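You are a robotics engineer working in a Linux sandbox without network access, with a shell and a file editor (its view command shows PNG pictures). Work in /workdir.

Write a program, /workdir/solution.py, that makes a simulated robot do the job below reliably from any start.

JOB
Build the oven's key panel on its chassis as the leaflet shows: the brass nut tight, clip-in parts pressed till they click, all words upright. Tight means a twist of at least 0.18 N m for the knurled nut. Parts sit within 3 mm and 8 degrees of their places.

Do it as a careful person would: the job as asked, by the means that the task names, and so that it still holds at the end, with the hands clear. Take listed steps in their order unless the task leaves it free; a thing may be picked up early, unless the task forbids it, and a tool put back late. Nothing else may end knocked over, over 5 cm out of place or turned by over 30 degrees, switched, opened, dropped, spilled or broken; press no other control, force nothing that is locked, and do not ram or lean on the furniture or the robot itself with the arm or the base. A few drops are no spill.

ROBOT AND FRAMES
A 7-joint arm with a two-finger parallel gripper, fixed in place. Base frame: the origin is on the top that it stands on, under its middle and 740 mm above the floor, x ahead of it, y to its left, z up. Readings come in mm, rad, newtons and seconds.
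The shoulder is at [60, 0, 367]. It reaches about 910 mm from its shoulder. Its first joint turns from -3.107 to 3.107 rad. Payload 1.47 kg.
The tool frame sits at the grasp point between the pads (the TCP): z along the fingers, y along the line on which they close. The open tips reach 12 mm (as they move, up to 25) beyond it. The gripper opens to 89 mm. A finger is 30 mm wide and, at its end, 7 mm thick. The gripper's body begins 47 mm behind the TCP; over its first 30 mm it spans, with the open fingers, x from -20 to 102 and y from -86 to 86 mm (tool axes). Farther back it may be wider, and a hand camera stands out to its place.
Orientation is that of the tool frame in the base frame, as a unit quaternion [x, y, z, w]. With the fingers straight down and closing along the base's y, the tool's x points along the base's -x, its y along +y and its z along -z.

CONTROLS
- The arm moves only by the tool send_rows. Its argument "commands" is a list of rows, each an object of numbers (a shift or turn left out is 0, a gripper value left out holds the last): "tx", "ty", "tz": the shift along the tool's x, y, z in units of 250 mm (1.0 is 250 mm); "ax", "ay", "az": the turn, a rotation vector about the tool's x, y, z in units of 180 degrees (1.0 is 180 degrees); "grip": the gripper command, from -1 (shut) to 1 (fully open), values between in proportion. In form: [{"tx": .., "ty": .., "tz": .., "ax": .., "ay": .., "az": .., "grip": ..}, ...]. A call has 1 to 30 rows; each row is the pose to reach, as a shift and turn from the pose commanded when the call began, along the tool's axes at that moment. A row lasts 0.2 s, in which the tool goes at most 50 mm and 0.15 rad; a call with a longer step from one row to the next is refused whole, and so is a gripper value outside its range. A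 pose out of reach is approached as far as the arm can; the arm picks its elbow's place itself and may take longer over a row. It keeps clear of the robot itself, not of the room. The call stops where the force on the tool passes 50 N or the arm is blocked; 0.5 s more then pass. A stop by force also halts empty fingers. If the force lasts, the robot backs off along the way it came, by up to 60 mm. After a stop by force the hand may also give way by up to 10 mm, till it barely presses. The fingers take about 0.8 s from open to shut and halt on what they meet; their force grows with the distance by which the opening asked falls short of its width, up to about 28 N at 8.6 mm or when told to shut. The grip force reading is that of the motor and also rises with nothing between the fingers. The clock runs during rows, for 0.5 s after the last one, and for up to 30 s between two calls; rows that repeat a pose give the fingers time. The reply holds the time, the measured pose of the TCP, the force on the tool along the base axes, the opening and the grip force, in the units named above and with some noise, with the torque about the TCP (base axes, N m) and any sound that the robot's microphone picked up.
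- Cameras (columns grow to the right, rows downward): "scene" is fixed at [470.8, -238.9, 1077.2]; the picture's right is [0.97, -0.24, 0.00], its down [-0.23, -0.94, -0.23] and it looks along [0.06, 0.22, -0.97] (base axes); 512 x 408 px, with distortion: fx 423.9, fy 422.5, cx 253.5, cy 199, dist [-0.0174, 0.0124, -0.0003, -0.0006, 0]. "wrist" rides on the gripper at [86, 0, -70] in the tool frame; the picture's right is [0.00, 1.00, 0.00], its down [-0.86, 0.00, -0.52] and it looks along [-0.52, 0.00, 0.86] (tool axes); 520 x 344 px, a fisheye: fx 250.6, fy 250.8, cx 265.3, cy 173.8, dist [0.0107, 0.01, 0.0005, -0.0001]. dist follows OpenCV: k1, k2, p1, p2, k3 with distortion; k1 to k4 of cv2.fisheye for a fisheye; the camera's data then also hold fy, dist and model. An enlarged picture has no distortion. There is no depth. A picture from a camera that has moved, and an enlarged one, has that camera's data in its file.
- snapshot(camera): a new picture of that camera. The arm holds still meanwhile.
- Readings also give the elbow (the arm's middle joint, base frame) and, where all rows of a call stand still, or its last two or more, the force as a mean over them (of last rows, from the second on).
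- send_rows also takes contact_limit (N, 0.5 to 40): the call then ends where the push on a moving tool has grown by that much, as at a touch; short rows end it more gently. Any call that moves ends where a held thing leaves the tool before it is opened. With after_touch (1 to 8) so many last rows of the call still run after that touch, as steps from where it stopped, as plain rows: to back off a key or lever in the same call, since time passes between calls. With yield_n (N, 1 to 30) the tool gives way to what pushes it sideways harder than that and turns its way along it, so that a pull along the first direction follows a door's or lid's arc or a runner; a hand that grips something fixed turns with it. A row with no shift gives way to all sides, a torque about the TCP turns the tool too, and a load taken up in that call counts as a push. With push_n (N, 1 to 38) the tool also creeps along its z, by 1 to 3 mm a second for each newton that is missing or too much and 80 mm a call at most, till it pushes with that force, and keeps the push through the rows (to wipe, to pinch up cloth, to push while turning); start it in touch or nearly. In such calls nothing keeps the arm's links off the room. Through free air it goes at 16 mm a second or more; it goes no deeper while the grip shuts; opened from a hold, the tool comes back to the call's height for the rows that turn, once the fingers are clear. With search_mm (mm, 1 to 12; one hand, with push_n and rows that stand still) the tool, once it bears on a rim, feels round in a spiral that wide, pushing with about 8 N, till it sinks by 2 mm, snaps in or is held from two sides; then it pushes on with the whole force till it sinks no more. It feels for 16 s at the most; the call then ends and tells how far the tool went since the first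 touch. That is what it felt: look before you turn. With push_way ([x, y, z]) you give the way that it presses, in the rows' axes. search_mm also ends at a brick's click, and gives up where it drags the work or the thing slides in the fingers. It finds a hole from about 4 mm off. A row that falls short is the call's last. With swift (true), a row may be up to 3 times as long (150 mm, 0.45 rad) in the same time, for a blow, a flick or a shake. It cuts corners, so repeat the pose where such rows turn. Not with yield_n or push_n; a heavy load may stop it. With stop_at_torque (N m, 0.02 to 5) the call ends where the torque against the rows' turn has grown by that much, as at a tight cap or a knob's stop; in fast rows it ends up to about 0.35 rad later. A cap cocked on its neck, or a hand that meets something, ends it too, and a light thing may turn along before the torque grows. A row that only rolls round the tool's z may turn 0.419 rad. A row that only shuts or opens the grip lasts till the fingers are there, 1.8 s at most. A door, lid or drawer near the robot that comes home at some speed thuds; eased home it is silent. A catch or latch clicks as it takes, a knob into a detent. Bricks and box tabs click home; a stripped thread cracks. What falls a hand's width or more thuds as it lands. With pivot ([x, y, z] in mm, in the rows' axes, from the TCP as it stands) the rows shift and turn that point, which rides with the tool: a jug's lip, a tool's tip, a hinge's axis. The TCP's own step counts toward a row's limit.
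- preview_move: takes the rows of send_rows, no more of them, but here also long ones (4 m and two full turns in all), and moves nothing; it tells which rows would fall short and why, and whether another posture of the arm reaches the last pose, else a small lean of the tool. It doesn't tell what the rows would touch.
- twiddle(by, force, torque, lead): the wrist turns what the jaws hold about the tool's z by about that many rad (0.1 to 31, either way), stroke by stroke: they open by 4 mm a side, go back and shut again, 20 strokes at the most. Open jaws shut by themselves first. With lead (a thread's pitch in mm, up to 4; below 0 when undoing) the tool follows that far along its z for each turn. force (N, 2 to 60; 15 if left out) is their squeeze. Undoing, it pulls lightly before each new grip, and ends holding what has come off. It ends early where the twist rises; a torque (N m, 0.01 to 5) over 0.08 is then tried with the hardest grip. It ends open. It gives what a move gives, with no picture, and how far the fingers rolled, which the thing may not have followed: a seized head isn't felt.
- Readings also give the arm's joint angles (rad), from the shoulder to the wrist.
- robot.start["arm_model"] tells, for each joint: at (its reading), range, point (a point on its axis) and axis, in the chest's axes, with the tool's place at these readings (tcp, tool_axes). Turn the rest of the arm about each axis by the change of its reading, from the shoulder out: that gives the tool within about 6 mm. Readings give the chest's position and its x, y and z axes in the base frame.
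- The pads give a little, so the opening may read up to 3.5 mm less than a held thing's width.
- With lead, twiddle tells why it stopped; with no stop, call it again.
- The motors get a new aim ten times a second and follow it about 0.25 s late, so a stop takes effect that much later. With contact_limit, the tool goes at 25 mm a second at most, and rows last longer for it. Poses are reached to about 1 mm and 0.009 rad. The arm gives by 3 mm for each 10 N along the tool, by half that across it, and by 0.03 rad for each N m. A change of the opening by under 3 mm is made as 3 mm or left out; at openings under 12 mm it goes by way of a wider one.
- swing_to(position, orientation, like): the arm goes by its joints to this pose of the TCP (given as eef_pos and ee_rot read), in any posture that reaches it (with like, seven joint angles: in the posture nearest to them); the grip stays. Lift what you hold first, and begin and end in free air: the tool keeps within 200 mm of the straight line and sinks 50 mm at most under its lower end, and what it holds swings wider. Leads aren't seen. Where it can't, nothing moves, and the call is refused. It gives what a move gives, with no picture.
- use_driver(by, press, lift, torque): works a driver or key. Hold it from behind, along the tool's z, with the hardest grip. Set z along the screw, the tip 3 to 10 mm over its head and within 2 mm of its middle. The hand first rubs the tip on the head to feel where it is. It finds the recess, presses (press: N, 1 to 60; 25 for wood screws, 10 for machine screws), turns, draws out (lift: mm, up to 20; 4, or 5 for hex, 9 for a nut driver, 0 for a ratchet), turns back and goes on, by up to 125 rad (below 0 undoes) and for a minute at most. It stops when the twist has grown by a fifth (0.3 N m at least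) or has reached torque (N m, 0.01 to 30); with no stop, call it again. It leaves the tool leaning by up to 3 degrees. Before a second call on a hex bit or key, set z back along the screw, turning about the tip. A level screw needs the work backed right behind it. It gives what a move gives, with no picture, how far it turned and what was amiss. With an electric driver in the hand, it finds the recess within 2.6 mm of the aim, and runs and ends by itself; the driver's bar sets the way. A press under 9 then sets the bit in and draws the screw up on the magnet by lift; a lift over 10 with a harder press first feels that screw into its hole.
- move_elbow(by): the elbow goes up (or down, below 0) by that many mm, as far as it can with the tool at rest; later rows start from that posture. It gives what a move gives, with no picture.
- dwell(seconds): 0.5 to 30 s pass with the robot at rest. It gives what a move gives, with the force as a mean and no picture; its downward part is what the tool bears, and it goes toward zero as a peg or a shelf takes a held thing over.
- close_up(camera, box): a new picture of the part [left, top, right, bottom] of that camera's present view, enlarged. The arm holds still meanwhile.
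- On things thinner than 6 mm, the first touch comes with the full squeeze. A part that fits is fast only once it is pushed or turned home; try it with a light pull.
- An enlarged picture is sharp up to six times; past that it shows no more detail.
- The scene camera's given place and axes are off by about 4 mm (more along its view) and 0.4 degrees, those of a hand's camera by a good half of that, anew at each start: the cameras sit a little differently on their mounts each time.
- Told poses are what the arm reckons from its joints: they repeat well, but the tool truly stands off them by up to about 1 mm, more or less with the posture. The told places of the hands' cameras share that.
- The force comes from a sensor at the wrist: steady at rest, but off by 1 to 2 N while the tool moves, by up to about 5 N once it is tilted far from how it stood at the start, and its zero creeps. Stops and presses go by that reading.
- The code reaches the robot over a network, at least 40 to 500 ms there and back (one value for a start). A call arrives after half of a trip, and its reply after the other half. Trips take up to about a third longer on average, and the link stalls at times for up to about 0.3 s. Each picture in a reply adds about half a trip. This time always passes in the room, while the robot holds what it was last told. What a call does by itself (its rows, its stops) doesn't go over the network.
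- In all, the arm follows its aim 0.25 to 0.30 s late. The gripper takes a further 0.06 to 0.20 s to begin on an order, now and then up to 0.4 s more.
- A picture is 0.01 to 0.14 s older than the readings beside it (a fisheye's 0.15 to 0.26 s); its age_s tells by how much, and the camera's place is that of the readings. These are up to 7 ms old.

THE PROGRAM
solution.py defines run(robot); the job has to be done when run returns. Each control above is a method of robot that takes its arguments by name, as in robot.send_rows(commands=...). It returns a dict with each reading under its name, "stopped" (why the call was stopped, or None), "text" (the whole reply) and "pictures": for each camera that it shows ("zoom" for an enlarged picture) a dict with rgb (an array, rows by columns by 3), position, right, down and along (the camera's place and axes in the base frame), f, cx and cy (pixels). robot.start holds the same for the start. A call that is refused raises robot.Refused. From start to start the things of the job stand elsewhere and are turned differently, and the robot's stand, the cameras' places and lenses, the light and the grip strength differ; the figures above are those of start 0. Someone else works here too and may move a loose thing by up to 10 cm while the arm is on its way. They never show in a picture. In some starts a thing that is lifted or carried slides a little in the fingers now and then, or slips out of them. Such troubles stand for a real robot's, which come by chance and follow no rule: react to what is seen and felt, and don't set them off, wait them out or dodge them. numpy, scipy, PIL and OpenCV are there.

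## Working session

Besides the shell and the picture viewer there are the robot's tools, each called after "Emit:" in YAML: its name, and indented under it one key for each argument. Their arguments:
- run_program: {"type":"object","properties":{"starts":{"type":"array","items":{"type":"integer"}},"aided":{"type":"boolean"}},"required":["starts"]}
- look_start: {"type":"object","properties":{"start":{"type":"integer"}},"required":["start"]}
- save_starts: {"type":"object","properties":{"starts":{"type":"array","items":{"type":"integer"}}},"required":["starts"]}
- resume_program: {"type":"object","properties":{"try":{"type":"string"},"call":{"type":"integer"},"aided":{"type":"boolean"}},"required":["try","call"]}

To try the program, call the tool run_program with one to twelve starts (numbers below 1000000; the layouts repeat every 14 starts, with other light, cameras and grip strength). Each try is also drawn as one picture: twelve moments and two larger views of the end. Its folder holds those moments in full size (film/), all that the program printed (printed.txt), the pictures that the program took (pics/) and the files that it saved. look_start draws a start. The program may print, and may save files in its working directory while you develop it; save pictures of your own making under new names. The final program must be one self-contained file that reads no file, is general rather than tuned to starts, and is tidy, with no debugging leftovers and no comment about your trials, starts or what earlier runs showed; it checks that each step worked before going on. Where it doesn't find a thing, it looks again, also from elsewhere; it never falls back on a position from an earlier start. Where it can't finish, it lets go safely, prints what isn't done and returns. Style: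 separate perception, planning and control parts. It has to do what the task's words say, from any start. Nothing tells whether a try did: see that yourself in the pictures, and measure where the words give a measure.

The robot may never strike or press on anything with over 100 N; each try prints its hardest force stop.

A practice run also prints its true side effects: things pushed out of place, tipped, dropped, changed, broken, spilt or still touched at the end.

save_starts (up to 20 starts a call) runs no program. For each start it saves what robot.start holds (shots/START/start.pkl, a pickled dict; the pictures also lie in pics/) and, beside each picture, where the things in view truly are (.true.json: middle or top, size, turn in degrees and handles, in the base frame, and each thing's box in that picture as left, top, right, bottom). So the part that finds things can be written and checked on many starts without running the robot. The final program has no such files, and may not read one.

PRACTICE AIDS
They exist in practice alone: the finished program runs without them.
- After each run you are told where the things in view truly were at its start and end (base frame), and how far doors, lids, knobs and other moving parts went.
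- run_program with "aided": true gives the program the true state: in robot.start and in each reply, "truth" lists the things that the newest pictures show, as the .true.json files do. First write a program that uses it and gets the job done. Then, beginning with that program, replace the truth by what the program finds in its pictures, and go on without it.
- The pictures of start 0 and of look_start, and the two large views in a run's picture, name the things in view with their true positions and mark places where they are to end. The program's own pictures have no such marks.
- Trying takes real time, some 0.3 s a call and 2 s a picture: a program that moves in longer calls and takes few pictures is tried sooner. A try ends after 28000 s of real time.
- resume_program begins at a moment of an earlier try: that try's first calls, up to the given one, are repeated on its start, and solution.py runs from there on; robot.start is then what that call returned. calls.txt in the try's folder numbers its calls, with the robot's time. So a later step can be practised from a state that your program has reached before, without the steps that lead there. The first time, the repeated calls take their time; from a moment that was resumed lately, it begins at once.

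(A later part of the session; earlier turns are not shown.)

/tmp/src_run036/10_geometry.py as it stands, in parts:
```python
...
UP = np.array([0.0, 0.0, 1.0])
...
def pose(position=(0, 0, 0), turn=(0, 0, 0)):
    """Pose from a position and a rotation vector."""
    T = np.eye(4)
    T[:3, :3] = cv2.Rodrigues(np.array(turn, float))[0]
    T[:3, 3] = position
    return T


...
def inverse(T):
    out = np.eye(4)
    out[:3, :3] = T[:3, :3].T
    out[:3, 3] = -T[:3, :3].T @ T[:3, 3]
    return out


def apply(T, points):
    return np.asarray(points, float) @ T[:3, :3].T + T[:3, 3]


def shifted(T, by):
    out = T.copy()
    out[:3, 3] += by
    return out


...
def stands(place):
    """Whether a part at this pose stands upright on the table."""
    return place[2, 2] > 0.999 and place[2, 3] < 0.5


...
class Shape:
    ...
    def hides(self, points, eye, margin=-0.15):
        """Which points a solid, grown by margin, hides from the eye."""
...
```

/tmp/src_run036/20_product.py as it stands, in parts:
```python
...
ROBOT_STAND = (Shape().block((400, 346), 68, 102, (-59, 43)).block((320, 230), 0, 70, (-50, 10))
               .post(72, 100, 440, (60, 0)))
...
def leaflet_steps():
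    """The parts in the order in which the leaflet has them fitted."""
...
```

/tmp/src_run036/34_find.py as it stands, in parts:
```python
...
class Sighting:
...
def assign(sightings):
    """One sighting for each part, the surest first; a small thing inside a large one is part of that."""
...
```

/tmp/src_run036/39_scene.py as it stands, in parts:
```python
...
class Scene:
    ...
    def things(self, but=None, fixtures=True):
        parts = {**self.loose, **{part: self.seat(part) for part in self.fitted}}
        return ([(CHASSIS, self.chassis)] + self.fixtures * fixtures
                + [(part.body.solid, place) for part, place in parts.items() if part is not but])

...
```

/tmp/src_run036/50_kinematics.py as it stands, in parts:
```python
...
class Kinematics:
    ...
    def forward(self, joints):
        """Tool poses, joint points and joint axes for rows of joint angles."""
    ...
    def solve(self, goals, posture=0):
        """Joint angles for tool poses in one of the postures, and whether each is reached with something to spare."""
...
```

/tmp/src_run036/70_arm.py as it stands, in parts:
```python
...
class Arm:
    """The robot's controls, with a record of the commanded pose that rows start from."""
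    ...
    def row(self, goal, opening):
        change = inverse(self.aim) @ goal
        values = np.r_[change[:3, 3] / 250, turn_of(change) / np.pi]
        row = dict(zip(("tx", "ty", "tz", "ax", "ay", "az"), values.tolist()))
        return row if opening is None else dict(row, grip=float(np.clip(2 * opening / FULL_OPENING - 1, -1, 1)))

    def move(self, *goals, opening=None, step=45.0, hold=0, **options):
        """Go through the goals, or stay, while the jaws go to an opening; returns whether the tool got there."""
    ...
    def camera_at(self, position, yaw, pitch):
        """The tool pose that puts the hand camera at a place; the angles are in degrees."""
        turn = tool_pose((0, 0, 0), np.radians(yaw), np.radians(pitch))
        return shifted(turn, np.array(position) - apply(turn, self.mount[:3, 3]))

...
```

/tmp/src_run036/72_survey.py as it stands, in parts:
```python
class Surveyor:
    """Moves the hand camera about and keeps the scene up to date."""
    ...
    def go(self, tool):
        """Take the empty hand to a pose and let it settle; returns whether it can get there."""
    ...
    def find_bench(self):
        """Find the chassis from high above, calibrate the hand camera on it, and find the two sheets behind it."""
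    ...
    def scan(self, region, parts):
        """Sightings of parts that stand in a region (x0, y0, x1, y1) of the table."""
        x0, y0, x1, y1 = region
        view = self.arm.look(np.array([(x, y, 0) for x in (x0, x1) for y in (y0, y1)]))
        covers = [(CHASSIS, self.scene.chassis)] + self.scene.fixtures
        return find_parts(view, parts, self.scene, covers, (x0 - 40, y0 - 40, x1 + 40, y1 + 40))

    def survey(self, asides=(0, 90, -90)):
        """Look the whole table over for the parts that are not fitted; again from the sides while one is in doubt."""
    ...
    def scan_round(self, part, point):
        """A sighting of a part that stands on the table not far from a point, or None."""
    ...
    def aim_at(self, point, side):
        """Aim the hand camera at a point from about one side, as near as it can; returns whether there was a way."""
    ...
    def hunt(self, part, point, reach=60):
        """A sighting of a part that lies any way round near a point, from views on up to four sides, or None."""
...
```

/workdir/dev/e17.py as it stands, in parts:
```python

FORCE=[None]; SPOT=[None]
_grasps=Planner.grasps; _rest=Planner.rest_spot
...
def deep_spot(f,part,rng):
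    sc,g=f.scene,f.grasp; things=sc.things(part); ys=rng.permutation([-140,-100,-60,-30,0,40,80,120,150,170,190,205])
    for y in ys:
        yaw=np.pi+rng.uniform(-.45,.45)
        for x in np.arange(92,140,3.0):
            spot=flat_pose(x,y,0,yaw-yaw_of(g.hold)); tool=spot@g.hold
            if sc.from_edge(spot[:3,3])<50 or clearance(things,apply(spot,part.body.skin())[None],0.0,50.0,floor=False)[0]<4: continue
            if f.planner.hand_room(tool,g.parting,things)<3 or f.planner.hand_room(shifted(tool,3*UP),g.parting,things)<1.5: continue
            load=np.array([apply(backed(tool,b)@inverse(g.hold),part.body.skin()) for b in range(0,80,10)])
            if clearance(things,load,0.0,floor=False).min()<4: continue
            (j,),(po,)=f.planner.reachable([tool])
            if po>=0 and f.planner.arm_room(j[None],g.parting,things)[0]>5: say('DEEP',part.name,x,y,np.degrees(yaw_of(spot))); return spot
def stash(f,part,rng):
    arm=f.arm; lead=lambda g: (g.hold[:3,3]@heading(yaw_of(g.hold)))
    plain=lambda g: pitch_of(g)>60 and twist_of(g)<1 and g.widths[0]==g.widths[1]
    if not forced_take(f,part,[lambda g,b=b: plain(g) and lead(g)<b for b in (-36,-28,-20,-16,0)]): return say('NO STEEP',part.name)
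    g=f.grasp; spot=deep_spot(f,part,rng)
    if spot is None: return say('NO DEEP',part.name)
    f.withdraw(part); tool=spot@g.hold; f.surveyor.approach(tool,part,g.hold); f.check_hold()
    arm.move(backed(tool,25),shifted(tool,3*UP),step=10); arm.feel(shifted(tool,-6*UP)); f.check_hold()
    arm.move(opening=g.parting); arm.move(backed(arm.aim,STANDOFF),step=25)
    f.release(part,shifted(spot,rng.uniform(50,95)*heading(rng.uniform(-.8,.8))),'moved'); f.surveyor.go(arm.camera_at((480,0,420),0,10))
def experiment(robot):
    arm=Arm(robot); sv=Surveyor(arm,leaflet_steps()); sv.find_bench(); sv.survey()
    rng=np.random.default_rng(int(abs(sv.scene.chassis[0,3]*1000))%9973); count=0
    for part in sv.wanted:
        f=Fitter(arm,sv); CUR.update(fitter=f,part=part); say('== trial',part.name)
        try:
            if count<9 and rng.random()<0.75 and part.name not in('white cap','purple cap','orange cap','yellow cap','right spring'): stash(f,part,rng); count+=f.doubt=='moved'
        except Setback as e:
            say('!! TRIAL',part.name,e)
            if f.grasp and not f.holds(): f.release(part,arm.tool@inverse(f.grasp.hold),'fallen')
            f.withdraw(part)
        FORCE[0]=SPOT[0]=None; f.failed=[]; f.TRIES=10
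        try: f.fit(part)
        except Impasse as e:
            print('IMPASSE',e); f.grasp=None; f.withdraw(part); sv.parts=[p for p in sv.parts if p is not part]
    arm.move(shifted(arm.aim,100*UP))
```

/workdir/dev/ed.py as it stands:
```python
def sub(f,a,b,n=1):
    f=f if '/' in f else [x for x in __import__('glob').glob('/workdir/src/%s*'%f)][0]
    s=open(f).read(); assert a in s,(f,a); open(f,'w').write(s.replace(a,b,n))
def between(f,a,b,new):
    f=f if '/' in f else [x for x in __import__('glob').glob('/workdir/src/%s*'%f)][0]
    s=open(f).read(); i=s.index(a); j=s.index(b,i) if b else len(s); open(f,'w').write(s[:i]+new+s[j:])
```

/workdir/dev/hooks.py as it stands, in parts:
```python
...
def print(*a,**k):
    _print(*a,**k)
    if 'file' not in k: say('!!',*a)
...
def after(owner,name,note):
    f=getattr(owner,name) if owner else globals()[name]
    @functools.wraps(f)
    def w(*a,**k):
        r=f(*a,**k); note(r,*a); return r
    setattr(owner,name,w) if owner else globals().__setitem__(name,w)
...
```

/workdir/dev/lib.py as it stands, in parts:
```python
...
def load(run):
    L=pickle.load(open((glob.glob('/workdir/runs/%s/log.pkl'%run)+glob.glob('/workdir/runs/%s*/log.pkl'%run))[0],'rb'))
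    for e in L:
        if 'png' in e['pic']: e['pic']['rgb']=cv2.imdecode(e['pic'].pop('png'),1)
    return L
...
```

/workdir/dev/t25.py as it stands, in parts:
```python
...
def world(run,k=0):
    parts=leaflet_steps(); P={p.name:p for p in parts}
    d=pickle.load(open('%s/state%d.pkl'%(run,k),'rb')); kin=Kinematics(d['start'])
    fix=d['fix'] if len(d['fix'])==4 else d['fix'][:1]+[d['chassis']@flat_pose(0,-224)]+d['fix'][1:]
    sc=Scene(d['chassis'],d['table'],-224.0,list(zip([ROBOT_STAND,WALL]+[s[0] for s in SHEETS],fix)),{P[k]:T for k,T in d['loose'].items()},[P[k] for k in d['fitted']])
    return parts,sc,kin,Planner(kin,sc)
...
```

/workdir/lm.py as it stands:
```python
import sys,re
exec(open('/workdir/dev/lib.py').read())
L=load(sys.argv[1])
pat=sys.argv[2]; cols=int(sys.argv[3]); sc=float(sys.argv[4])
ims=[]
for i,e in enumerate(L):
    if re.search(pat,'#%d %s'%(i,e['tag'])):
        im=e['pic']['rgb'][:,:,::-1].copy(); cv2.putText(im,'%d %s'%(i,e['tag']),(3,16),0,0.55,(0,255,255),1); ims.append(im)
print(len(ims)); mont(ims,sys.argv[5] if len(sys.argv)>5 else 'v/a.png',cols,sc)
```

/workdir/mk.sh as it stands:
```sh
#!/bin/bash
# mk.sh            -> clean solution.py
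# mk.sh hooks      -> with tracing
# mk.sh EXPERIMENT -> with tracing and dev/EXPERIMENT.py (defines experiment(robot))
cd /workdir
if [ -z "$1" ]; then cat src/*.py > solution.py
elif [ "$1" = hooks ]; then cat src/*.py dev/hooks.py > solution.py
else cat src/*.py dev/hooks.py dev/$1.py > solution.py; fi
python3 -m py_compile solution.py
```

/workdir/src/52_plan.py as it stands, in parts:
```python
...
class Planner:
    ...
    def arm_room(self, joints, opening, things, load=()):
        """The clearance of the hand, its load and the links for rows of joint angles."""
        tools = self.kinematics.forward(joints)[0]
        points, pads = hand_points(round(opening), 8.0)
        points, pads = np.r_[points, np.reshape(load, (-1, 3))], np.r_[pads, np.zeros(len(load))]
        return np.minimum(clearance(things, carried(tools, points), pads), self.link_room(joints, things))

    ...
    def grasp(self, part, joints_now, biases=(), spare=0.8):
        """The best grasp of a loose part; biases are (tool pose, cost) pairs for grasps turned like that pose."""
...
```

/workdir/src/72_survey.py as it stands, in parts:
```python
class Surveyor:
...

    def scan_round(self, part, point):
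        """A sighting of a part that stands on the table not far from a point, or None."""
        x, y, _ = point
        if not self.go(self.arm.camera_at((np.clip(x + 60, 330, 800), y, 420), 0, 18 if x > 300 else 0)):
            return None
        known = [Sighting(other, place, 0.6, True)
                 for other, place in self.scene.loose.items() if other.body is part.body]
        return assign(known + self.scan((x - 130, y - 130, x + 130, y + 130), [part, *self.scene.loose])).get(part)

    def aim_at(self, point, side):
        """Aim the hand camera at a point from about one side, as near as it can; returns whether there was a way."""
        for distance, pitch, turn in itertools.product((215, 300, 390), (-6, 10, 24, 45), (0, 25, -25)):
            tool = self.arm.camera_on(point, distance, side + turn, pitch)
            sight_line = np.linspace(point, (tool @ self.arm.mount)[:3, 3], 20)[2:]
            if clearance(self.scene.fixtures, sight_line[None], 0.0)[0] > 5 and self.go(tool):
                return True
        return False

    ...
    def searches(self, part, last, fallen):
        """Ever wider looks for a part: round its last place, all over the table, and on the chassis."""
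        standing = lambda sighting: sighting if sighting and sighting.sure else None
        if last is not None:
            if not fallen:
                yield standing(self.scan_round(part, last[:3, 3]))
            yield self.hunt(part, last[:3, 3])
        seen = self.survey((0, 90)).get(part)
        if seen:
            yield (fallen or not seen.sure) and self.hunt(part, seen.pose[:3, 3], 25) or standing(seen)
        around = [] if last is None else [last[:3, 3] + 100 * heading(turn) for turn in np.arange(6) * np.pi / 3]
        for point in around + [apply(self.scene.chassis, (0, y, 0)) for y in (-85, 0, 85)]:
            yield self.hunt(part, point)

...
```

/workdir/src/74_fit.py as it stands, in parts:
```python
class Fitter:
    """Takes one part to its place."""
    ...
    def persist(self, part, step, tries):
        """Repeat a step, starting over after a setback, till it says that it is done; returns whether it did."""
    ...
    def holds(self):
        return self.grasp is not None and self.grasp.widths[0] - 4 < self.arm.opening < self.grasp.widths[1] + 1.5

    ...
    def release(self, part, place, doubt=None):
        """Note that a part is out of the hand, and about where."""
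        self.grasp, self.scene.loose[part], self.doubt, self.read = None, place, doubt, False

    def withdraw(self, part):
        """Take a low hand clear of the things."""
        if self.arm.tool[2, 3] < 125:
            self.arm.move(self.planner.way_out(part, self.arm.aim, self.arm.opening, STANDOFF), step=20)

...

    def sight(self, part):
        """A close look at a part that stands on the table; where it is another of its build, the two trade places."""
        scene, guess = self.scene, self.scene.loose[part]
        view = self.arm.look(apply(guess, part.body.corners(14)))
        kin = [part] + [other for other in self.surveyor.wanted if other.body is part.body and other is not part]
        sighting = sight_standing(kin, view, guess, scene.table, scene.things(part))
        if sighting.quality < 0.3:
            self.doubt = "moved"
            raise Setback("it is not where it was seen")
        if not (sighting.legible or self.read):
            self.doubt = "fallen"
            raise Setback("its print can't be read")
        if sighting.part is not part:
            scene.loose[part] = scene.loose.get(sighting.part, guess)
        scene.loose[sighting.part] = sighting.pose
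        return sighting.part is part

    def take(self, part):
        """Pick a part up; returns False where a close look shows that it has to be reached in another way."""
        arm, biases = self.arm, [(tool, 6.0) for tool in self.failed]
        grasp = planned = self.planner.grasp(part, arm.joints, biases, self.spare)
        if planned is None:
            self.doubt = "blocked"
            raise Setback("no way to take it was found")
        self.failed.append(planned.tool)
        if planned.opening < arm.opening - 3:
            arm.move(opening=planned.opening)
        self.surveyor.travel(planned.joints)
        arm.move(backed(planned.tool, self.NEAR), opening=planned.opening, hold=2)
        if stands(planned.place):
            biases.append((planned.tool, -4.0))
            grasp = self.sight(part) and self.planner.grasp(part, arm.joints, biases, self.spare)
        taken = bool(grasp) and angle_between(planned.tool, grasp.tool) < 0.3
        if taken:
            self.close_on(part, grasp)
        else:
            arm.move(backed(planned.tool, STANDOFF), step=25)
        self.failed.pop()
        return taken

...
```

View /workdir/v/a.png

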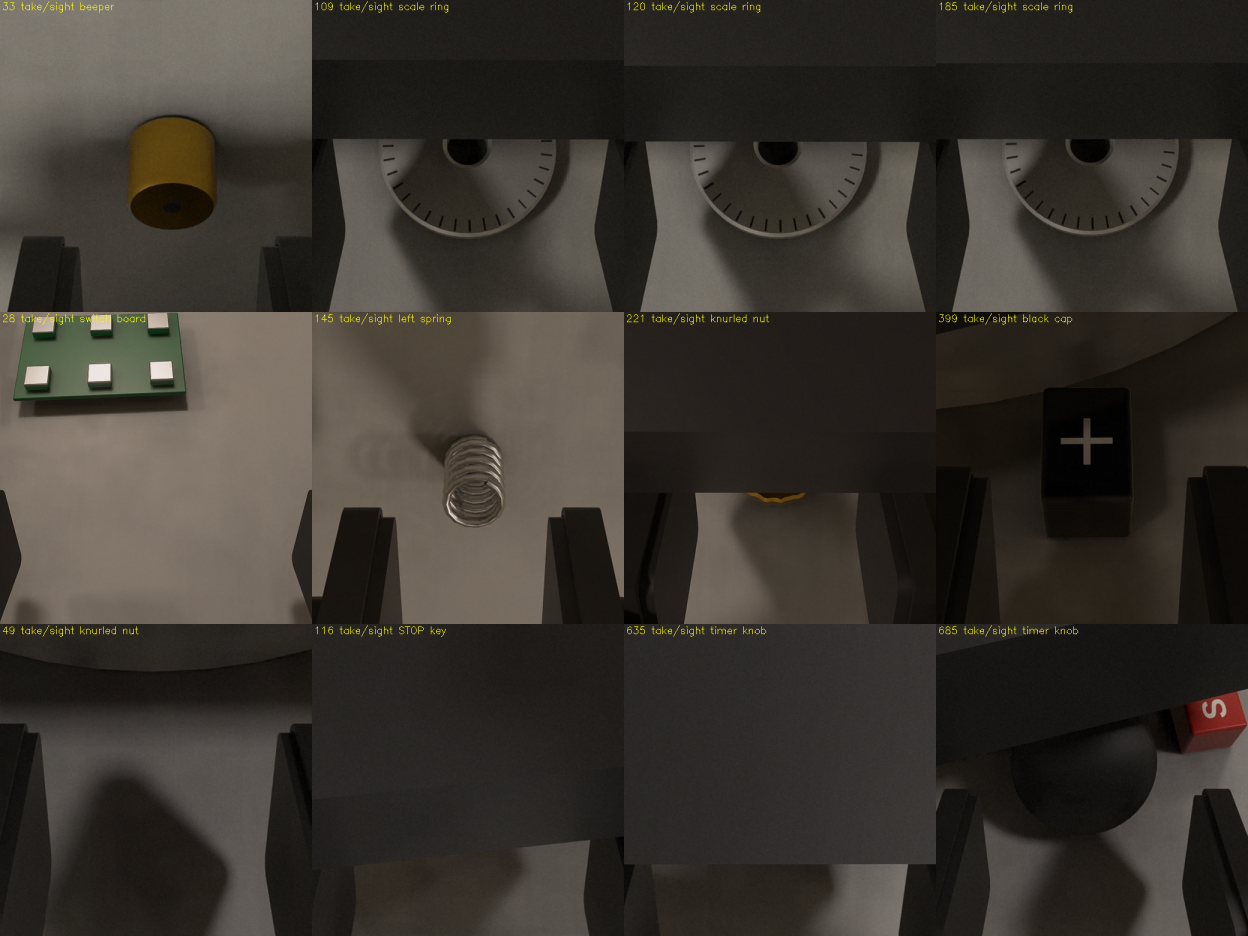

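```bash
cd /workdir && python3 - <<'EOF'
exec(open('dev/ed.py').read())
between('72','    def scan_round(self','    def aim_at','''    def scan_round(self, part, point, low=False):
        """A sighting of a part that stands not far from a point, or None; a low look goes under the robot's plate."""
        x, y, _ = point
        if low:
            tool, xs = self.arm.camera_at((330, np.clip(y, -100, 180), 200), 0, -15), (80, 150)
        else:
            tool, xs = self.arm.camera_at((np.clip(x + 60, 330, 800), y, 420), 0, 18 * (x > 300)), (x - 130, x + 130)
        if not self.go(tool):
            return None
        # A part that looks just the same keeps its place, however well this one would suit there.
        known = [Sighting(other, place, 0.6 + (other.colour == part.colour), True)
                 for other, place in self.scene.loose.items() if other.body is part.body]
        return assign(known + self.scan((xs[0], y - 130, xs[1], y + 130), [part, *self.scene.loose])).get(part)

''')
sub('72','''            yield self.hunt(part, last[:3, 3])
''','''            yield self.hunt(part, last[:3, 3])
            if last[0, 3] < 260:
                yield standing(self.scan_round(part, last[:3, 3], low=True))
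''')
sub('74','''        if stands(planned.place):
            biases''','''        if stands(planned.place) and (planned.direct or not self.hidden(part)):
            biases''')
sub('74','''    def sight(self, part):''','''    def hidden(self, part):
        """Whether the robot's stand is between the hand camera and some of a loose part."""
        corners = apply(self.scene.loose[part], part.body.corners())
        return ROBOT_STAND.hides(corners, (self.arm.tool @ self.arm.mount)[:3, 3], 0.0).any()

    def sight(self, part):''')
EOF
awk 'length>120' src/*.py; grep -n -A22 "def hides" src/10_geometry.py
python3 - <<'EOF'
s=open('/workdir/dev/e17.py').read()
s=s.replace("[-140,-100,-60,-30,0,40,80,120,150,170,190,205]","[150,170,190,205]").replace("np.arange(92,140,3.0)","np.arange(rng.choice([96,104,112]),140,3.0)")
s=s[:s.index('def experiment')]+'''_searches=Surveyor.searches
Surveyor.searches=lambda self,part,last,fallen: itertools.islice(_searches(self,part,last,fallen),3-bool(fallen))
def experiment(robot):
    arm=Arm(robot); sv=Surveyor(arm,leaflet_steps()); sv.find_bench(); sv.survey(); P={p.name:p for p in sv.parts}; sc=sv.scene
    rng=np.random.default_rng(int(abs(sc.chassis[0,3]*1000))%9973)
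    l,r=P['left spring'],P['right spring']; was=sc.loose.pop(l); say('TWIN',sv.scan_round(l,sc.loose[r][:3,3]+(50,0,0)),was[:2,3]); sc.loose[l]=was
    names=['display board','scale ring','STOP key','left spring','OPEN key'] if sc.chassis[0,3]<475 else ['knurled nut','timer knob','display cover','purple cap','switch board']
    for name in names:
        part=P[name]; f=Fitter(arm,sv); CUR.update(fitter=f,part=part); say('== trial',part.name)
        try: stash(f,part,rng)
        except Setback as e:
            say('!! TRIAL',part.name,e)
            if f.grasp and not f.holds(): f.release(part,arm.tool@inverse(f.grasp.hold),'fallen')
            f.withdraw(part)
        FORCE[0]=SPOT[0]=None; f.failed=[]
        try: print(name,'out:',f.persist(part,Fitter.put_aside,5))
        except Impasse as e:
            print('IMPASSE',e); f.grasp=None; f.withdraw(part); sc.loose[part]=LAST[0]
    arm.move(shifted(arm.aim,100*UP))
'''
s=s.replace("    f.release(part,shifted(spot,","    LAST[0]=spot; f.release(part,shifted(spot,").replace("FORCE=[None];","LAST=[None]; FORCE=[None];")
s+='''
after(Surveyor,'scan_round',lambda r,sv,part,*a: say('  scan_round',part.name,r and ('q %.2f'%r.quality,r.legible,r.pose[:2,3])))
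'''
open('/workdir/dev/e18.py','w').write(s)
EOF
cat > /tmp/q.py <<'EOF'
import sys; sys.argv=sys.argv[:1]; __name__='x'
exec(open('/workdir/dev/t25.py').read())
for run in sorted(glob.glob('/workdir/runs/033_*')):
    parts,sc,kin,pl=world(run); d=pickle.load(open(run+'/state0.pkl','rb'))
    class R: start=d['start']
    arm=Arm(R); row=[]
    for y in (-100,-30,40,110,180):
        j,w=kin.solve(arm.camera_at((330,y,200),0,-15)); row.append((int(w[0]),round(pl.arm_room(j,89,sc.things())[0])))
    P={p.name:p for p in parts}
    print(run[-3:],row,'springs apart %.0f'%np.linalg.norm((sc.loose[P['left spring']]-sc.loose[P['right spring']])[:2,3]))
EOF
export OMP_NUM_THREADS=1; python3 /tmp/q.py
```

```text
197:    def hides(self, points, eye, margin=-0.15):
198-        """Which points a solid, grown by margin, hides from the eye."""
199-        ray = eye - points
200-        ray = np.where(np.abs(ray) < 1e-9, 1e-9, ray)
201-
202-        def crosses(blocks):
203-            t0 = (blocks[None, :, :3] - margin - points[:, None]) / ray[:, None]
204-            t1 = (blocks[None, :, 3:] + margin - points[:, None]) / ray[:, None]
205-            enter, leave = np.minimum(t0, t1).max(2), np.maximum(t0, t1).min(2)
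206-            return ((enter < leave) & (leave > 0) & (enter < 1)).any(1)
207-
208-        hidden = np.zeros(len(points), bool)
209-        if not (self.blocks or self.posts) or not crosses(np.concatenate(self.bounds)[None]).any():
210-            return hidden
211-        if self.blocks:
212-            hidden |= crosses(np.array(self.blocks))
213-        for x, y, radius, z0, z1 in self.posts:
214-            t0, t1 = (z0 - margin - points[:, 2]) / ray[:, 2], (z1 + margin - points[:, 2]) / ray[:, 2]
215-            first, last = np.maximum(np.minimum(t0, t1), 0), np.minimum(np.maximum(t0, t1), 1)
216-            offset = points[:, :2] - (x, y)
217-            nearest = np.clip(-(offset * ray[:, :2]).sum(1) / (ray[:, :2] ** 2).sum(1), first, last)
218-            passes = np.linalg.norm(offset + ray[:, :2] * nearest[:, None], axis=1)
219-            hidden |= (first < last) & (passes < radius + margin)
100 [(1, -4), (1, -19), (1, -17), (1, -1), (1, 12)] springs apart 336
101 [(1, -4), (1, -19), (1, -18), (1, -1), (1, 12)] springs apart 200
102 [(1, -4), (1, -18), (1, -17), (1, 0), (1, 12)] springs apart 306
103 [(1, -4), (1, -19), (1, -18), (1, -1), (1, 12)] springs apart 390
104 [(1, -3), (1, -18), (1, -17), (1, 0), (1, 12)] springs apart 150
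108 [(1, -4), (1, -19), (1, -18), (1, -1), (1, 12)] springs apart 229
t93 [(1, -4), (1, -18), (1, -17), (1, 0), (1, 12)] springs apart 171
t95 [(1, -4), (1, -18), (1, -17), (1, -46), (1, -50)] springs apart 142
t96 [(1, -4), (1, -18), (1, -17), (1, 0), (1, 12)] springs apart 417
t97 [(1, -4), (1, -18), (1, -17), (1, 0), (1, 12)] springs apart 256
t98 [(1, -4), (1, -19), (1, -18), (1, -1), (1, 12)] springs apart 291
t99 [(1, -4), (1, -18), (1, -17), (1, 0), (1, 12)] springs apart 152
```

```bash
cd /workdir && python3 - <<'EOF'
exec(open('dev/ed.py').read())
between('72','    def scan_round(self','    def aim_at','''    def scan_for(self, part, xs, y):
        """A sighting of a part that stands between two x and not far from a y, or None."""
        # A part that looks just the same keeps its place, however well this one would suit there.
        known = [Sighting(other, place, 0.6 + (other.colour == part.colour), True)
                 for other, place in self.scene.loose.items() if other.body is part.body]
        return assign(known + self.scan((xs[0], y - 130, xs[1], y + 130), [part, *self.scene.loose])).get(part)

    def scan_round(self, part, point):
        """Look from above for a part that stands not far from a point."""
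        x, y, _ = point
        if self.go(self.arm.camera_at((np.clip(x + 60, 330, 800), y, 420), 0, 18 if x > 300 else 0)):
            return self.scan_for(part, (x - 130, x + 130), y)

    def scan_under(self, part, y):
        """Look from low in front for a part that stands under the robot's plate."""
        if any(self.aim_at(np.array([90, np.clip(y, -100, 180), 8]), side, (-20,)) for side in (0, -45)):
            return self.scan_for(part, (80, 150), y)

''')
sub('72','def aim_at(self, point, side):','def aim_at(self, point, side, pitches=(-6, 10, 24, 45)):')
sub('72','(215, 300, 390), (-6, 10, 24, 45), (0, 25, -25)','(215, 300, 390), pitches, (0, 25, -25)')
sub('72','self.scan_round(part, last[:3, 3], low=True)','self.scan_under(part, last[1, 3])')
EOF
cat >> dev/e18.py <<'EOF'
after(Surveyor,'scan_under',lambda r,sv,part,*a: say('  scan_under',part.name,r and ('q %.2f'%r.quality,r.legible,r.pose[:2,3])))
EOF
cat > /tmp/q.py <<'EOF'
import sys; sys.argv=sys.argv[:1]; __name__='x'
exec(open('/workdir/dev/t25.py').read())
for run in sorted(glob.glob('/workdir/runs/033_*')):
    parts,sc,kin,pl=world(run); d=pickle.load(open(run+'/state0.pkl','rb'))
    class R: start=d['start']
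    arm=Arm(R); row=[]; sv=Surveyor(arm,parts); sv.scene,sv.planner=sc,pl; arm.rest=lambda:0
    sv.travel=lambda j: row.append((kin.forward(j[None])[0][0]@arm.mount)[:3,3].round().astype(int).tolist()); sv.scan_for=lambda *a:1
    for y in (-100,-30,40,110,180):
        if not sv.scan_under(parts[0],y): row.append(None)
    print(run[-3:],row)
EOF
export OMP_NUM_THREADS=1; python3 /tmp/q.py; awk 'length>120' src/*.py
```

```text
100 [[301, -199, 196], [393, -31, 253], [393, 39, 253], [393, 109, 253], [242, 250, 143]]
101 [[302, -199, 196], [394, -30, 253], [394, 40, 253], [394, 110, 253], [324, 180, 196]]
102 [[302, -199, 196], [394, -30, 253], [394, 40, 253], [394, 110, 253], [242, 251, 143]]
103 [[301, -199, 197], [393, -30, 253], [393, 40, 253], [393, 110, 253], [323, 180, 197]]
104 [[302, -199, 197], [393, -30, 253], [393, 40, 253], [393, 110, 253], [242, 251, 143]]
108 [[393, -100, 253], [393, -30, 253], [393, 40, 253], [393, 110, 253], [323, 180, 197]]
t93 [[302, -199, 196], [394, -30, 253], [394, 40, 253], [394, 110, 253], [242, 251, 143]]
t95 [[302, -198, 196], [394, -30, 253], [394, 40, 253], [365, -18, 253], None]
t96 [[301, -199, 196], [393, -30, 253], [393, 40, 253], [393, 110, 253], [242, 250, 143]]
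t97 [[302, -199, 196], [394, -30, 253], [394, 40, 253], [394, 110, 253], [242, 251, 143]]
t98 [[302, -198, 197], [393, -29, 253], [393, 41, 253], [393, 111, 253], [323, 181, 197]]
t99 [[302, -199, 196], [394, -31, 253], [394, 39, 253], [394, 109, 253], [242, 250, 143]]
```

```bash
cd /workdir; ./mk.sh e18
```

```text
(no output)
```

Emit:
run_program:
  starts: [101,96]

```text
start 101: the program ran to its end; ended at 274 s after 117 calls; force stops 0; side effects: none; picture: runs/039_start101/film.png
truly, at the start (base frame, mm): scale ring middle [636.0, 56.0, 4.0], turned -14.0 degrees; coil spring middle [330.0, 130.0, 7.0], turned -94.0 degrees; coil spring middle [528.0, 102.0, 7.0], turned -89.0 degrees; display board middle [167.0, -26.0, 8.0], turned -180.0 degrees; display cover middle [157.0, 258.0, 10.0], turned -77.0 degrees; switch board middle [162.0, 120.0, 6.0], turned -134.0 degrees; key frame middle [277.0, 253.0, 9.0], turned -63.0 degrees; thaw key cap middle [352.0, 198.0, 8.0], turned 34.0 degrees; power key cap middle [735.0, 52.0, 8.0], turned 42.0 degrees; timer key cap middle [605.0, 211.0, 8.0], turned -92.0 degrees; minus key cap middle [681.0, 183.0, 8.0], turned 17.0 degrees; plate key cap middle [438.0, 308.0, 8.0], turned -106.0 degrees; plus key cap middle [747.0, 160.0, 8.0], turned 15.0 degrees; round beeper middle [234.0, -45.0, 7.0], turned -156.0 degrees; knurled nut middle [754.0, 274.0, 5.0], turned -170.0 degrees; timer knob middle [574.0, -55.0, 11.0], turned -117.0 degrees
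truly, at the end (base frame, mm): coil spring middle [330.0, 130.0, 7.0], turned -94.0 degrees; coil spring middle [570.0, 98.0, 7.0], turned -148.0 degrees; display board middle [675.0, -36.0, 8.0], turned 60.0 degrees; display cover middle [157.0, 258.0, 10.0], turned -77.0 degrees; switch board middle [162.0, 120.0, 6.0], turned -134.0 degrees; key frame middle [277.0, 253.0, 9.0], turned -63.0 degrees; thaw key cap middle [352.0, 198.0, 8.0], turned 34.0 degrees; power key cap middle [735.0, 52.0, 8.0], turned 42.0 degrees; timer key cap middle [605.0, 211.0, 8.0], turned -92.0 degrees; minus key cap middle [681.0, 183.0, 8.0], turned 17.0 degrees; plate key cap middle [438.0, 308.0, 8.0], turned -106.0 degrees; plus key cap middle [747.0, 160.0, 8.0], turned 15.0 degrees; round beeper middle [234.0, -45.0, 7.0], turned -156.0 degrees; knurled nut middle [754.0, 274.0, 5.0], turned -170.0 degrees; stop key cap middle [645.0, 129.0, 9.0], turned -112.0 degrees; open button middle [570.0, 159.0, 9.0], turned -97.0 degrees
display board out: True
scale ring out: True
STOP key out: True
left spring out: True
OPEN key out: True

start 96: the program ran to its end; ended at 438 s after 189 calls; force stops 0; side effects: none; picture: runs/039_start96/film.png
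truly, at the start (base frame, mm): scale ring middle [867.0, 112.0, 4.0], turned -121.0 degrees; coil spring middle [259.0, 270.0, 7.0], turned 33.0 degrees; coil spring middle [515.0, -55.0, 7.0], turned -174.0 degrees; display board middle [247.0, 66.0, 8.0], turned -57.0 degrees; display cover middle [354.0, 256.0, 10.0], turned -38.0 degrees; switch board middle [353.0, 66.0, 6.0], turned 177.0 degrees; key frame middle [211.0, -45.0, 9.0], turned -77.0 degrees; thaw key cap middle [639.0, 165.0, 8.0], turned 132.0 degrees; power key cap middle [599.0, 33.0, 8.0], turned 15.0 degrees; timer key cap middle [607.0, -73.0, 8.0], turned -173.0 degrees; minus key cap middle [656.0, 293.0, 8.0], turned 173.0 degrees; plate key cap middle [750.0, 290.0, 8.0], turned -132.0 degrees; plus key cap middle [687.0, -46.0, 8.0], turned 52.0 degrees; round beeper middle [151.0, 29.0, 7.0], turned -157.0 degrees; knurled nut middle [689.0, 33.0, 5.0], turned 12.0 degrees; timer knob middle [716.0, 147.0, 11.0], turned -171.0 degrees
truly, at the end (base frame, mm): scale ring middle [867.0, 112.0, 4.0], turned -121.0 degrees; coil spring middle [515.0, -55.0, 7.0], turned -174.0 degrees; display board middle [247.0, 66.0, 8.0], turned -57.0 degrees; display cover middle [725.0, 188.0, 10.0], turned -39.0 degrees; switch board middle [353.0, 66.0, 6.0], turned 177.0 degrees; key frame middle [211.0, -45.0, 9.0], turned -77.0 degrees; thaw key cap middle [639.0, 165.0, 8.0], turned 132.0 degrees; power key cap middle [599.0, 33.0, 8.0], turned 15.0 degrees; timer key cap middle [607.0, -73.0, 8.0], turned -173.0 degrees; minus key cap middle [656.0, 293.0, 8.0], turned 173.0 degrees; plate key cap middle [335.0, 248.0, 8.0], turned -106.0 degrees; plus key cap middle [687.0, -46.0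, 8.0], turned 52.0 degrees; round beeper middle [151.0, 29.0, 7.0], turned -157.0 degrees; knurled nut middle [104.0, 105.0, 5.0], turned -119.0 degrees; timer knob middle [682.0, 69.0, 11.0], turned 159.0 degrees; stop key cap middle [610.0, 81.0, 9.0], turned -84.0 degrees
knurled nut: the jaws did not get it
knurled nut: the jaws did not get it
IMPASSE the knurled nut was not found
timer knob out: True
display cover out: True
purple cap out: True
switch board: no free spot was found to set it down
switch board: no free spot was found to set it down
switch board: no free spot was found to set it down
switch board: no free spot was found to set it down
switch board: no free spot was found to set it down
switch board out: False
```

```bash
cd /workdir; cat /tmp/src_run036/*.py > solution.py; for s in 101 96; do echo "#### $s"; grep -E "^(TWIN|DEEP|NO |!!|look_for|  sight|grasp|  twist|  hunt|  scan|== trial|survey)" runs/039_start$s/trace.txt | cut -c1-150; done
```

```text
#### 101
survey: missing []
  scan_round left spring ('q 0.26', True, array([333.19, 138.95]))
TWIN Sighting(part=Part(name='left spring', body=Body(size=(11, 11, 14), shape=<<run_path>.Shape object at 0x7fd9ab818410>, entry=11, guided=1.5, tips
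== trial display board
  sight display board  q 0.72 True [-0.04 -0.02] 0.2 at [167.3  -25.68   0.12]
  twist 0 pitch 62 (28, 28) at [167.3  -25.68   0.12]
grasp display board direct False cost 32.3 open 38 [-0.81  0.91  0.7   2.15 -0.51  1.49 -2.73]
NO DEEP display board
!! display board out: True
== trial scale ring
  sight scale ring  q 0.75 True [-0.59 -0.44] 0.0 at [635.11  56.57  -0.03]
  twist 0 pitch 62 (46, 46) at [635.11  56.57  -0.03]
grasp scale ring direct False cost 23.6 open 56 [ 0.55  1.37  0.    0.86 -0.85  1.65  2.4 ]
NO DEEP scale ring
!! scale ring out: True
== trial STOP key
  sight STOP key  q 0.87 True [0.   0.48] -0.5 at [789.99 -17.26  -0.  ]
  twist 0 pitch 62 (16, 16) at [789.99 -17.26  -0.  ]
grasp STOP key direct False cost 29.2 open 26 [-0.3   0.97  0.    1.65  1.84  0.85 -2.56]
NO DEEP STOP key
!! STOP key out: True
== trial left spring
NO STEEP left spring
  sight left spring  q 0.57 True [-0.23  0.63] -0.0 at [527.82 101.77  -0.01]
  twist 0 pitch -12 (11, 11) at [527.82 101.77  -0.01]
grasp left spring direct False cost 9.4 open 21 [ 0.2   0.35  0.    2.42 -0.24  0.18 -2.71]
!! left spring out: True
== trial OPEN key
  sight OPEN key  q 0.83 True [-0.16  0.05] -0.1 at [357.74  24.09  -0.  ]
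  twist 0 pitch 62 (26, 26) at [357.74  24.09  -0.  ]
grasp OPEN key direct False cost 39.0 open 29.6 [-1.58  0.82  0.7   2.37  0.31  0.92 -2.58]
NO DEEP OPEN key
!! OPEN key out: True
#### 96
survey: missing []
  scan_round left spring None
TWIN None [515.64 -55.57]
== trial knurled nut
  sight knurled nut  q 0.62 True [-0.29  0.68] -0.0 at [689.53  31.77   0.03]
  twist 0 pitch 62 (25.5, 25.5) at [689.53  31.77   0.03]
grasp knurled nut direct False cost 24.8 open 35.5 [ 0.48  0.98  0.    1.61 -1.33  1.14  2.53]
DEEP knurled nut 123.0 170 169.74500179351975
  scan_round knurled nut None
  hunt knurled nut 4 at [162.96 133.35  18.  ] q 0.48 True centre [123.17 170.2    4.5 ] up [-0. -0. -1.]
  scan_under knurled nut ('q 0.31', True, array([129.98, 168.73]))
look_for knurled nut [123.17 170.2    0.  ] up [-0. -0.  1.] True
  twist 0 pitch 53 (25.5, 25.5) at [123.17 170.2    0.  ]
grasp knurled nut direct False cost 17.2 open 35.5 [-0.28  0.64  0.7   2.48 -0.    1.01 -2.64]
!! knurled nut: the jaws did not get it
  twist 0 pitch 53 (25.5, 25.5) at [123.17 170.2    0.  ]
grasp knurled nut direct False cost 21.7 open 35.5 [-0.28  0.64  0.7   2.48 -0.    1.01 -2.64]
!! knurled nut: the jaws did not get it
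  scan_under knurled nut None
!! IMPASSE the knurled nut was not found
== trial timer knob
  sight timer knob  q 0.66 True [-0.41  0.27] 0.0 at [716.34 145.87   0.02]
  twist 0 pitch 62 (36, 36) at [716.34 145.87   0.02]
grasp timer knob direct False cost 28.1 open 46 [-0.54  1.47  0.7   0.93  0.34  1.21 -2.06]
NO DEEP timer knob
!! timer knob out: True
== trial display cover
  sight display cover  q 0.84 True [-0.01 -0.17] 0.0 at [354.03 255.17  -0.04]
  twist 0 pitch 62 (44, 44) at [354.03 255.17  -0.04]
grasp display cover direct False cost 31.0 open 54 [ 1.42  0.76  0.    2.07 -0.94  1.25  2.86]
NO DEEP display cover
!! display cover out: True
== trial purple cap
  sight purple cap  q 0.74 True [-0.03  0.08] 0.3 at [750.43 288.98  -0.02]
  twist 0 pitch 62 (14, 14) at [750.43 288.98  -0.02]
grasp purple cap direct False cost 34.8 open 24 [ 0.22  0.92  0.    1.73  2.26  0.71 -2.71]
DEEP purple cap 125.0 205 165.12863972673028
  scan_round purple cap ('q 0.80', True, array([124.6 , 205.79]))
look_for purple cap [124.6  205.79   0.01] up [ 0. -0.  1.] True
  twist 0 pitch 53 (20, 20) at [124.6  205.79   0.01]
grasp purple cap direct False cost 18.0 open 30 [ 0.6   0.85  0.7   2.03 -0.44  1.46 -2.76]
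!! purple cap out: True
== trial switch board
  sight switch board  q 0.66 True [-0.39  0.31] 0.0 at [353.2   65.43   0.05]
  twist 0 pitch 62 (72, 72) at [353.2   65.43   0.05]
grasp switch board direct False cost 29.8 open 82 [ 1.55  1.02 -0.7   1.99 -0.02  1.22  2.47]
NO DEEP switch board
!! switch board: no free spot was found to set it down
!! switch board: no free spot was found to set it down
!! switch board: no free spot was found to set it down
!! switch board: no free spot was found to set it down
!! switch board: no free spot was found to set it down
!! switch board out: False
```

```bash
cd /workdir && awk '/^DEEP knurled/,/== trial timer/' runs/039_start96/trace.txt | cut -c1-210 | head -70; export OMP_NUM_THREADS=1; python3 lm.py 039_start96 'knurled' 4 0.6
```

```text
DEEP knurled nut 123.0 170 169.74500179351975
 66 send_rows stash/withdraw t=143.8 p=[683.7, 41.3, 118.9] F=[-0.2, 0.2, 0.0] T=[0.05, 0.0, 0.0] o=25.2 g=28 
 67 REFUSED travel/swing swing_to was refused: it found no way there; nothing moved
 68 swing_to  travel/swing t=148.3 p=[487.4, 138.5, 86.1] F=[-0.1, 0.1, 0.0] T=[0.02, -0.04, 0.0] o=25.2 g=28 
 69 REFUSED travel/swing swing_to was refused: it found no way there; nothing moved
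 70 swing_to  travel/swing t=150.6 p=[400.7, 229.7, 155.1] F=[-0.2, -0.1, 0.0] T=[0.02, -0.05, 0.0] o=25.2 g=28 
 71 swing_to  travel/swing t=152.8 p=[332.6, 305.2, 283.8] F=[0.1, 0.2, 0.1] T=[-0.01, -0.04, 0.03] o=25.2 g=28 
 72 swing_to  travel/swing t=154.4 p=[198.6, 155.7, 63.7] F=[-0.1, -0.1, 0.0] T=[0.01, -0.03, 0.0] o=25.2 g=28 
 73 send_rows experiment/stash t=156.8 p=[134.2, 168.0, 31.9] F=[-0.2, -0.1, 0.1] T=[0.02, -0.05, -0.01] o=25.2 g=28 
 74 send_rows stash/feel t=158.2 p=[133.8, 167.9, 28.3] F=[0.2, 0.0, 0.8] T=[0.01, -0.01, 0.02] o=25.2 g=28 STOP 
  >> touch [-377.17   97.77  -31.99] [0.4 0.1 0.7] []
 75 send_rows experiment/stash t=159.3 p=[133.8, 167.9, 28.2] F=[0.1, 0.1, 0.3] T=[0.0, -0.04, 0.02] o=34.5 g=0 
 76 send_rows experiment/stash t=160.6 p=[198.9, 156.3, 63.6] F=[0.3, -0.1, 0.0] T=[0.01, 0.02, 0.01] o=34.5 g=0 
 77 swing_to  travel/swing t=164.5 p=[408.1, -0.1, 335.2] F=[0.1, 0.2, 0.0] T=[-0.02, 0.0, -0.01] o=34.5 g=0 
 78 dwell     go/rest t=165.6 p=[408.1, -0.1, 335.1] F=[0.1, 0.2, 0.0] T=[-0.01, 0.0, -0.01] o=34.5 g=0 
 79 send_rows look_for/look_for t=167.1 p=[408.1, -0.1, 336.1] F=[0.2, 0.1, 0.0] T=[0.0, 0.02, -0.01] o=88.4 g=0 
 80 swing_to  travel/swing t=168.8 p=[244.5, 133.5, 349.3] F=[-0.1, 0.1, -0.1] T=[0.01, -0.01, 0.0] o=88.4 g=0 
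 81 dwell     go/rest t=170.0 p=[244.7, 133.3, 349.2] F=[-0.2, 0.1, -0.1] T=[0.0, -0.03, 0.0] o=88.4 g=0 
 82 close_up #25 scan_for/scan knurled nut
  scan_round knurled nut None
 83 swing_to  travel/swing t=178.5 p=[163.0, 156.7, 132.0] F=[-0.3, 0.2, 0.1] T=[-0.01, -0.03, 0.0] o=88.4 g=0 
 84 dwell     go/rest t=179.6 p=[162.9, 156.9, 132.1] F=[-0.2, 0.3, 0.1] T=[-0.02, -0.03, 0.0] o=88.4 g=0 
 85 close_up #26 look_for/hunt knurled nut
 86 swing_to  travel/swing t=183.9 p=[243.5, 170.4, 196.2] F=[0.0, 0.3, -0.2] T=[-0.05, 0.0, 0.01] o=88.4 g=0 
 87 dwell     go/rest t=185.1 p=[243.4, 170.4, 196.1] F=[-0.1, 0.4, 0.0] T=[-0.07, -0.01, 0.0] o=88.4 g=0 
 88 close_up #27 look_for/hunt knurled nut
 89 swing_to  travel/swing t=187.1 p=[163.4, 222.0, 196.4] F=[0.1, 0.2, -0.2] T=[-0.03, 0.01, 0.0] o=88.7 g=0 
 90 dwell     go/rest t=188.3 p=[163.6, 221.4, 195.9] F=[0.1, 0.2, -0.2] T=[-0.03, 0.0, -0.01] o=88.4 g=0 
 91 close_up #28 look_for/hunt knurled nut
 92 swing_to  travel/swing t=192.2 p=[187.0, 134.0, 132.2] F=[0.0, 0.1, 0.4] T=[0.0, -0.03, 0.01] o=88.4 g=0 
 93 dwell     go/rest t=193.4 p=[186.9, 133.8, 131.8] F=[-0.1, 0.2, -0.1] T=[-0.04, -0.01, 0.01] o=88.4 g=0 
 94 close_up #29 look_for/hunt knurled nut
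  hunt knurled nut 4 at [162.96 133.35  18.  ] q 0.48 True centre [123.17 170.2    4.5 ] up [-0. -0. -1.]
 95 swing_to  travel/swing t=205.0 p=[203.6, 206.8, 195.9] F=[-0.1, 0.3, 0.0] T=[-0.04, -0.02, 0.0] o=88.4 g=0 
 96 dwell     go/rest t=206.2 p=[203.6, 206.7, 195.9] F=[-0.1, 0.3, 0.0] T=[-0.04, -0.02, 0.0] o=88.4 g=0 
 97 close_up #30 hunt/hunt knurled nut
 98 swing_to  travel/swing t=207.9 p=[219.0, 132.5, 159.8] F=[0.1, 0.4, 0.4] T=[-0.06, -0.01, 0.03] o=88.4 g=0 
 99 dwell     go/rest t=209.1 p=[219.0, 132.9, 159.9] F=[-0.1, 0.3, 0.1] T=[-0.04, -0.02, 0.02] o=88.4 g=0 
100 close_up #31 scan_for/scan knurled nut
  scan_under knurled nut ('q 0.31', True, array([129.98, 168.73]))
look_for knurled nut [123.17 170.2    0.  ] up [-0. -0.  1.] True
101 send_rows put_aside/take t=220.3 p=[219.0, 132.9, 159.9] F=[-0.1, 0.2, 0.1] T=[-0.03, -0.01, 0.01] o=35.7 g=0 
102 swing_to  travel/swing t=224.7 p=[192.2, 170.5, 74.1] F=[0.0, 0.2, 0.2] T=[-0.01, -0.02, 0.02] o=35.7 g=0 
103 send_rows put_aside/take t=226.4 p=[153.4, 169.7, 45.7] F=[-0.4, 0.1, 0.3] T=[-0.01, -0.07, 0.02] o=35.7 g=0 
  twist 0 pitch 53 (25.5, 25.5) at [123.17 170.2    0.  ]
grasp knurled nut direct False cost 17.2 open 35.5 [-0.28  0.64  0.7   2.48 -0.    1.01 -2.64]
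104 send_rows take/close_on t=228.3 p=[132.5, 170.3, 28.8] F=[-0.1, 0.0, 0.1] T=[0.0, -0.02, 0.0] o=35.7 g=0 
105 send_rows take/close_on t=229.6 p=[132.3, 170.3, 28.6] F=[0.0, 0.1, 0.3] T=[0.0, -0.03, 0.01] o=0.0 g=23 
106 send_rows take/close_on t=230.9 p=[132.3, 170.3, 28.6] F=[0.0, 0.1, 0.3] T=[-0.01, -0.04, 0.01] o=36.0 g=0 
!! knurled nut: the jaws did not get it
107 send_rows persist/withdraw t=232.4 p=[191.8, 170.0, 74.4] F=[-0.1, 0.4, 0.3] T=[-0.03, -0.05, 0.05] o=36.0 g=0 
108 swing_to  travel/swing t=238.0 p=[191.6, 169.9, 74.1] F=[0.0, 0.5, 0.2] T=[-0.04, -0.02, 0.06] o=36.0 g=0 
109 send_rows put_aside/take t=239.5 p=[153.6, 169.9, 45.2] F=[-0.2, 0.2, 0.2] T=[-0.01, -0.03, 0.03] o=36.0 g=0 
  twist 0 pitch 53 (25.5, 25.5) at [123.17 170.2    0.  ]
grasp knurled nut direct False cost 21.7 open 35.5 [-0.28  0.64  0.7   2.48 -0.    1.01 -2.64]
110 send_rows take/close_on t=241.4 p=[131.5, 170.5, 28.7] F=[0.0, 0.1, 0.1] T=[-0.01, -0.02, 0.01] o=36.0 g=0 
111 send_rows take/close_on t=242.7 p=[131.5, 170.5, 28.8] F=[0.0, 0.1, 0.1] T=[-0.02, -0.01, 0.01] o=0.0 g=24 
112 send_rows take/close_on t=244.4 p=[131.5, 170.5, 28.7] F=[0.1, 0.2, 0.2] T=[-0.01, -0.01, 0.02] o=36.0 g=0 
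!! knurled nut: the jaws did not get it
113 send_rows persist/withdraw t=246.1 p=[192.4, 170.1, 74.9] F=[-0.1, 0.3, 0.1] T=[-0.02, -0.03, 0.03] o=36.0 g=0 
114 send_rows look_for/look_for t=247.6 p=[192.4, 170.1, 74.7] F=[-0.2, 0.2, 0.2] T=[-0.01, -0.03, 0.01] o=88.7 g=0 
115 swing_to  travel/swing t=252.1 p=[203.6, 207.5, 195.9] F=[-0.4, 0.5, -0.2] T=[-0.04, -0.06, 0.01] o=88.7 g=0 
116 dwell     go/rest t=253.2 p=[203.7, 207.9, 196.0] F=[-0.3, 0.4, -0.1] T=[-0.05, -0.06, 0.0] o=88.7 g=0 
117 close_up #32 look_for/hunt knurled nut
118 swing_to  travel/swing t=254.9 p=[146.7, 195.5, 105.3] F=[-0.3, 0.2, 0.0] T=[-0.01, -0.04, 0.02] o=88.4 g=0 
119 dwell     go/rest t=256.1 p=[146.9, 196.7, 106.3] F=[-0.4, 0.3, 0.1] T=[-0.04, -0.06, 0.03] o=88.7 g=0 
120 close_up #33 scan_for/scan knurled nut
  scan_under knurled nut None
!! IMPASSE the knurled nut was not found
121 send_rows experiment/withdraw t=260.2 p=[147.5, 196.1, 181.1] F=[-0.3, 0.4, 0.0] T=[-0.05, -0.05, 0.02] o=88.7 g=0 
10
```

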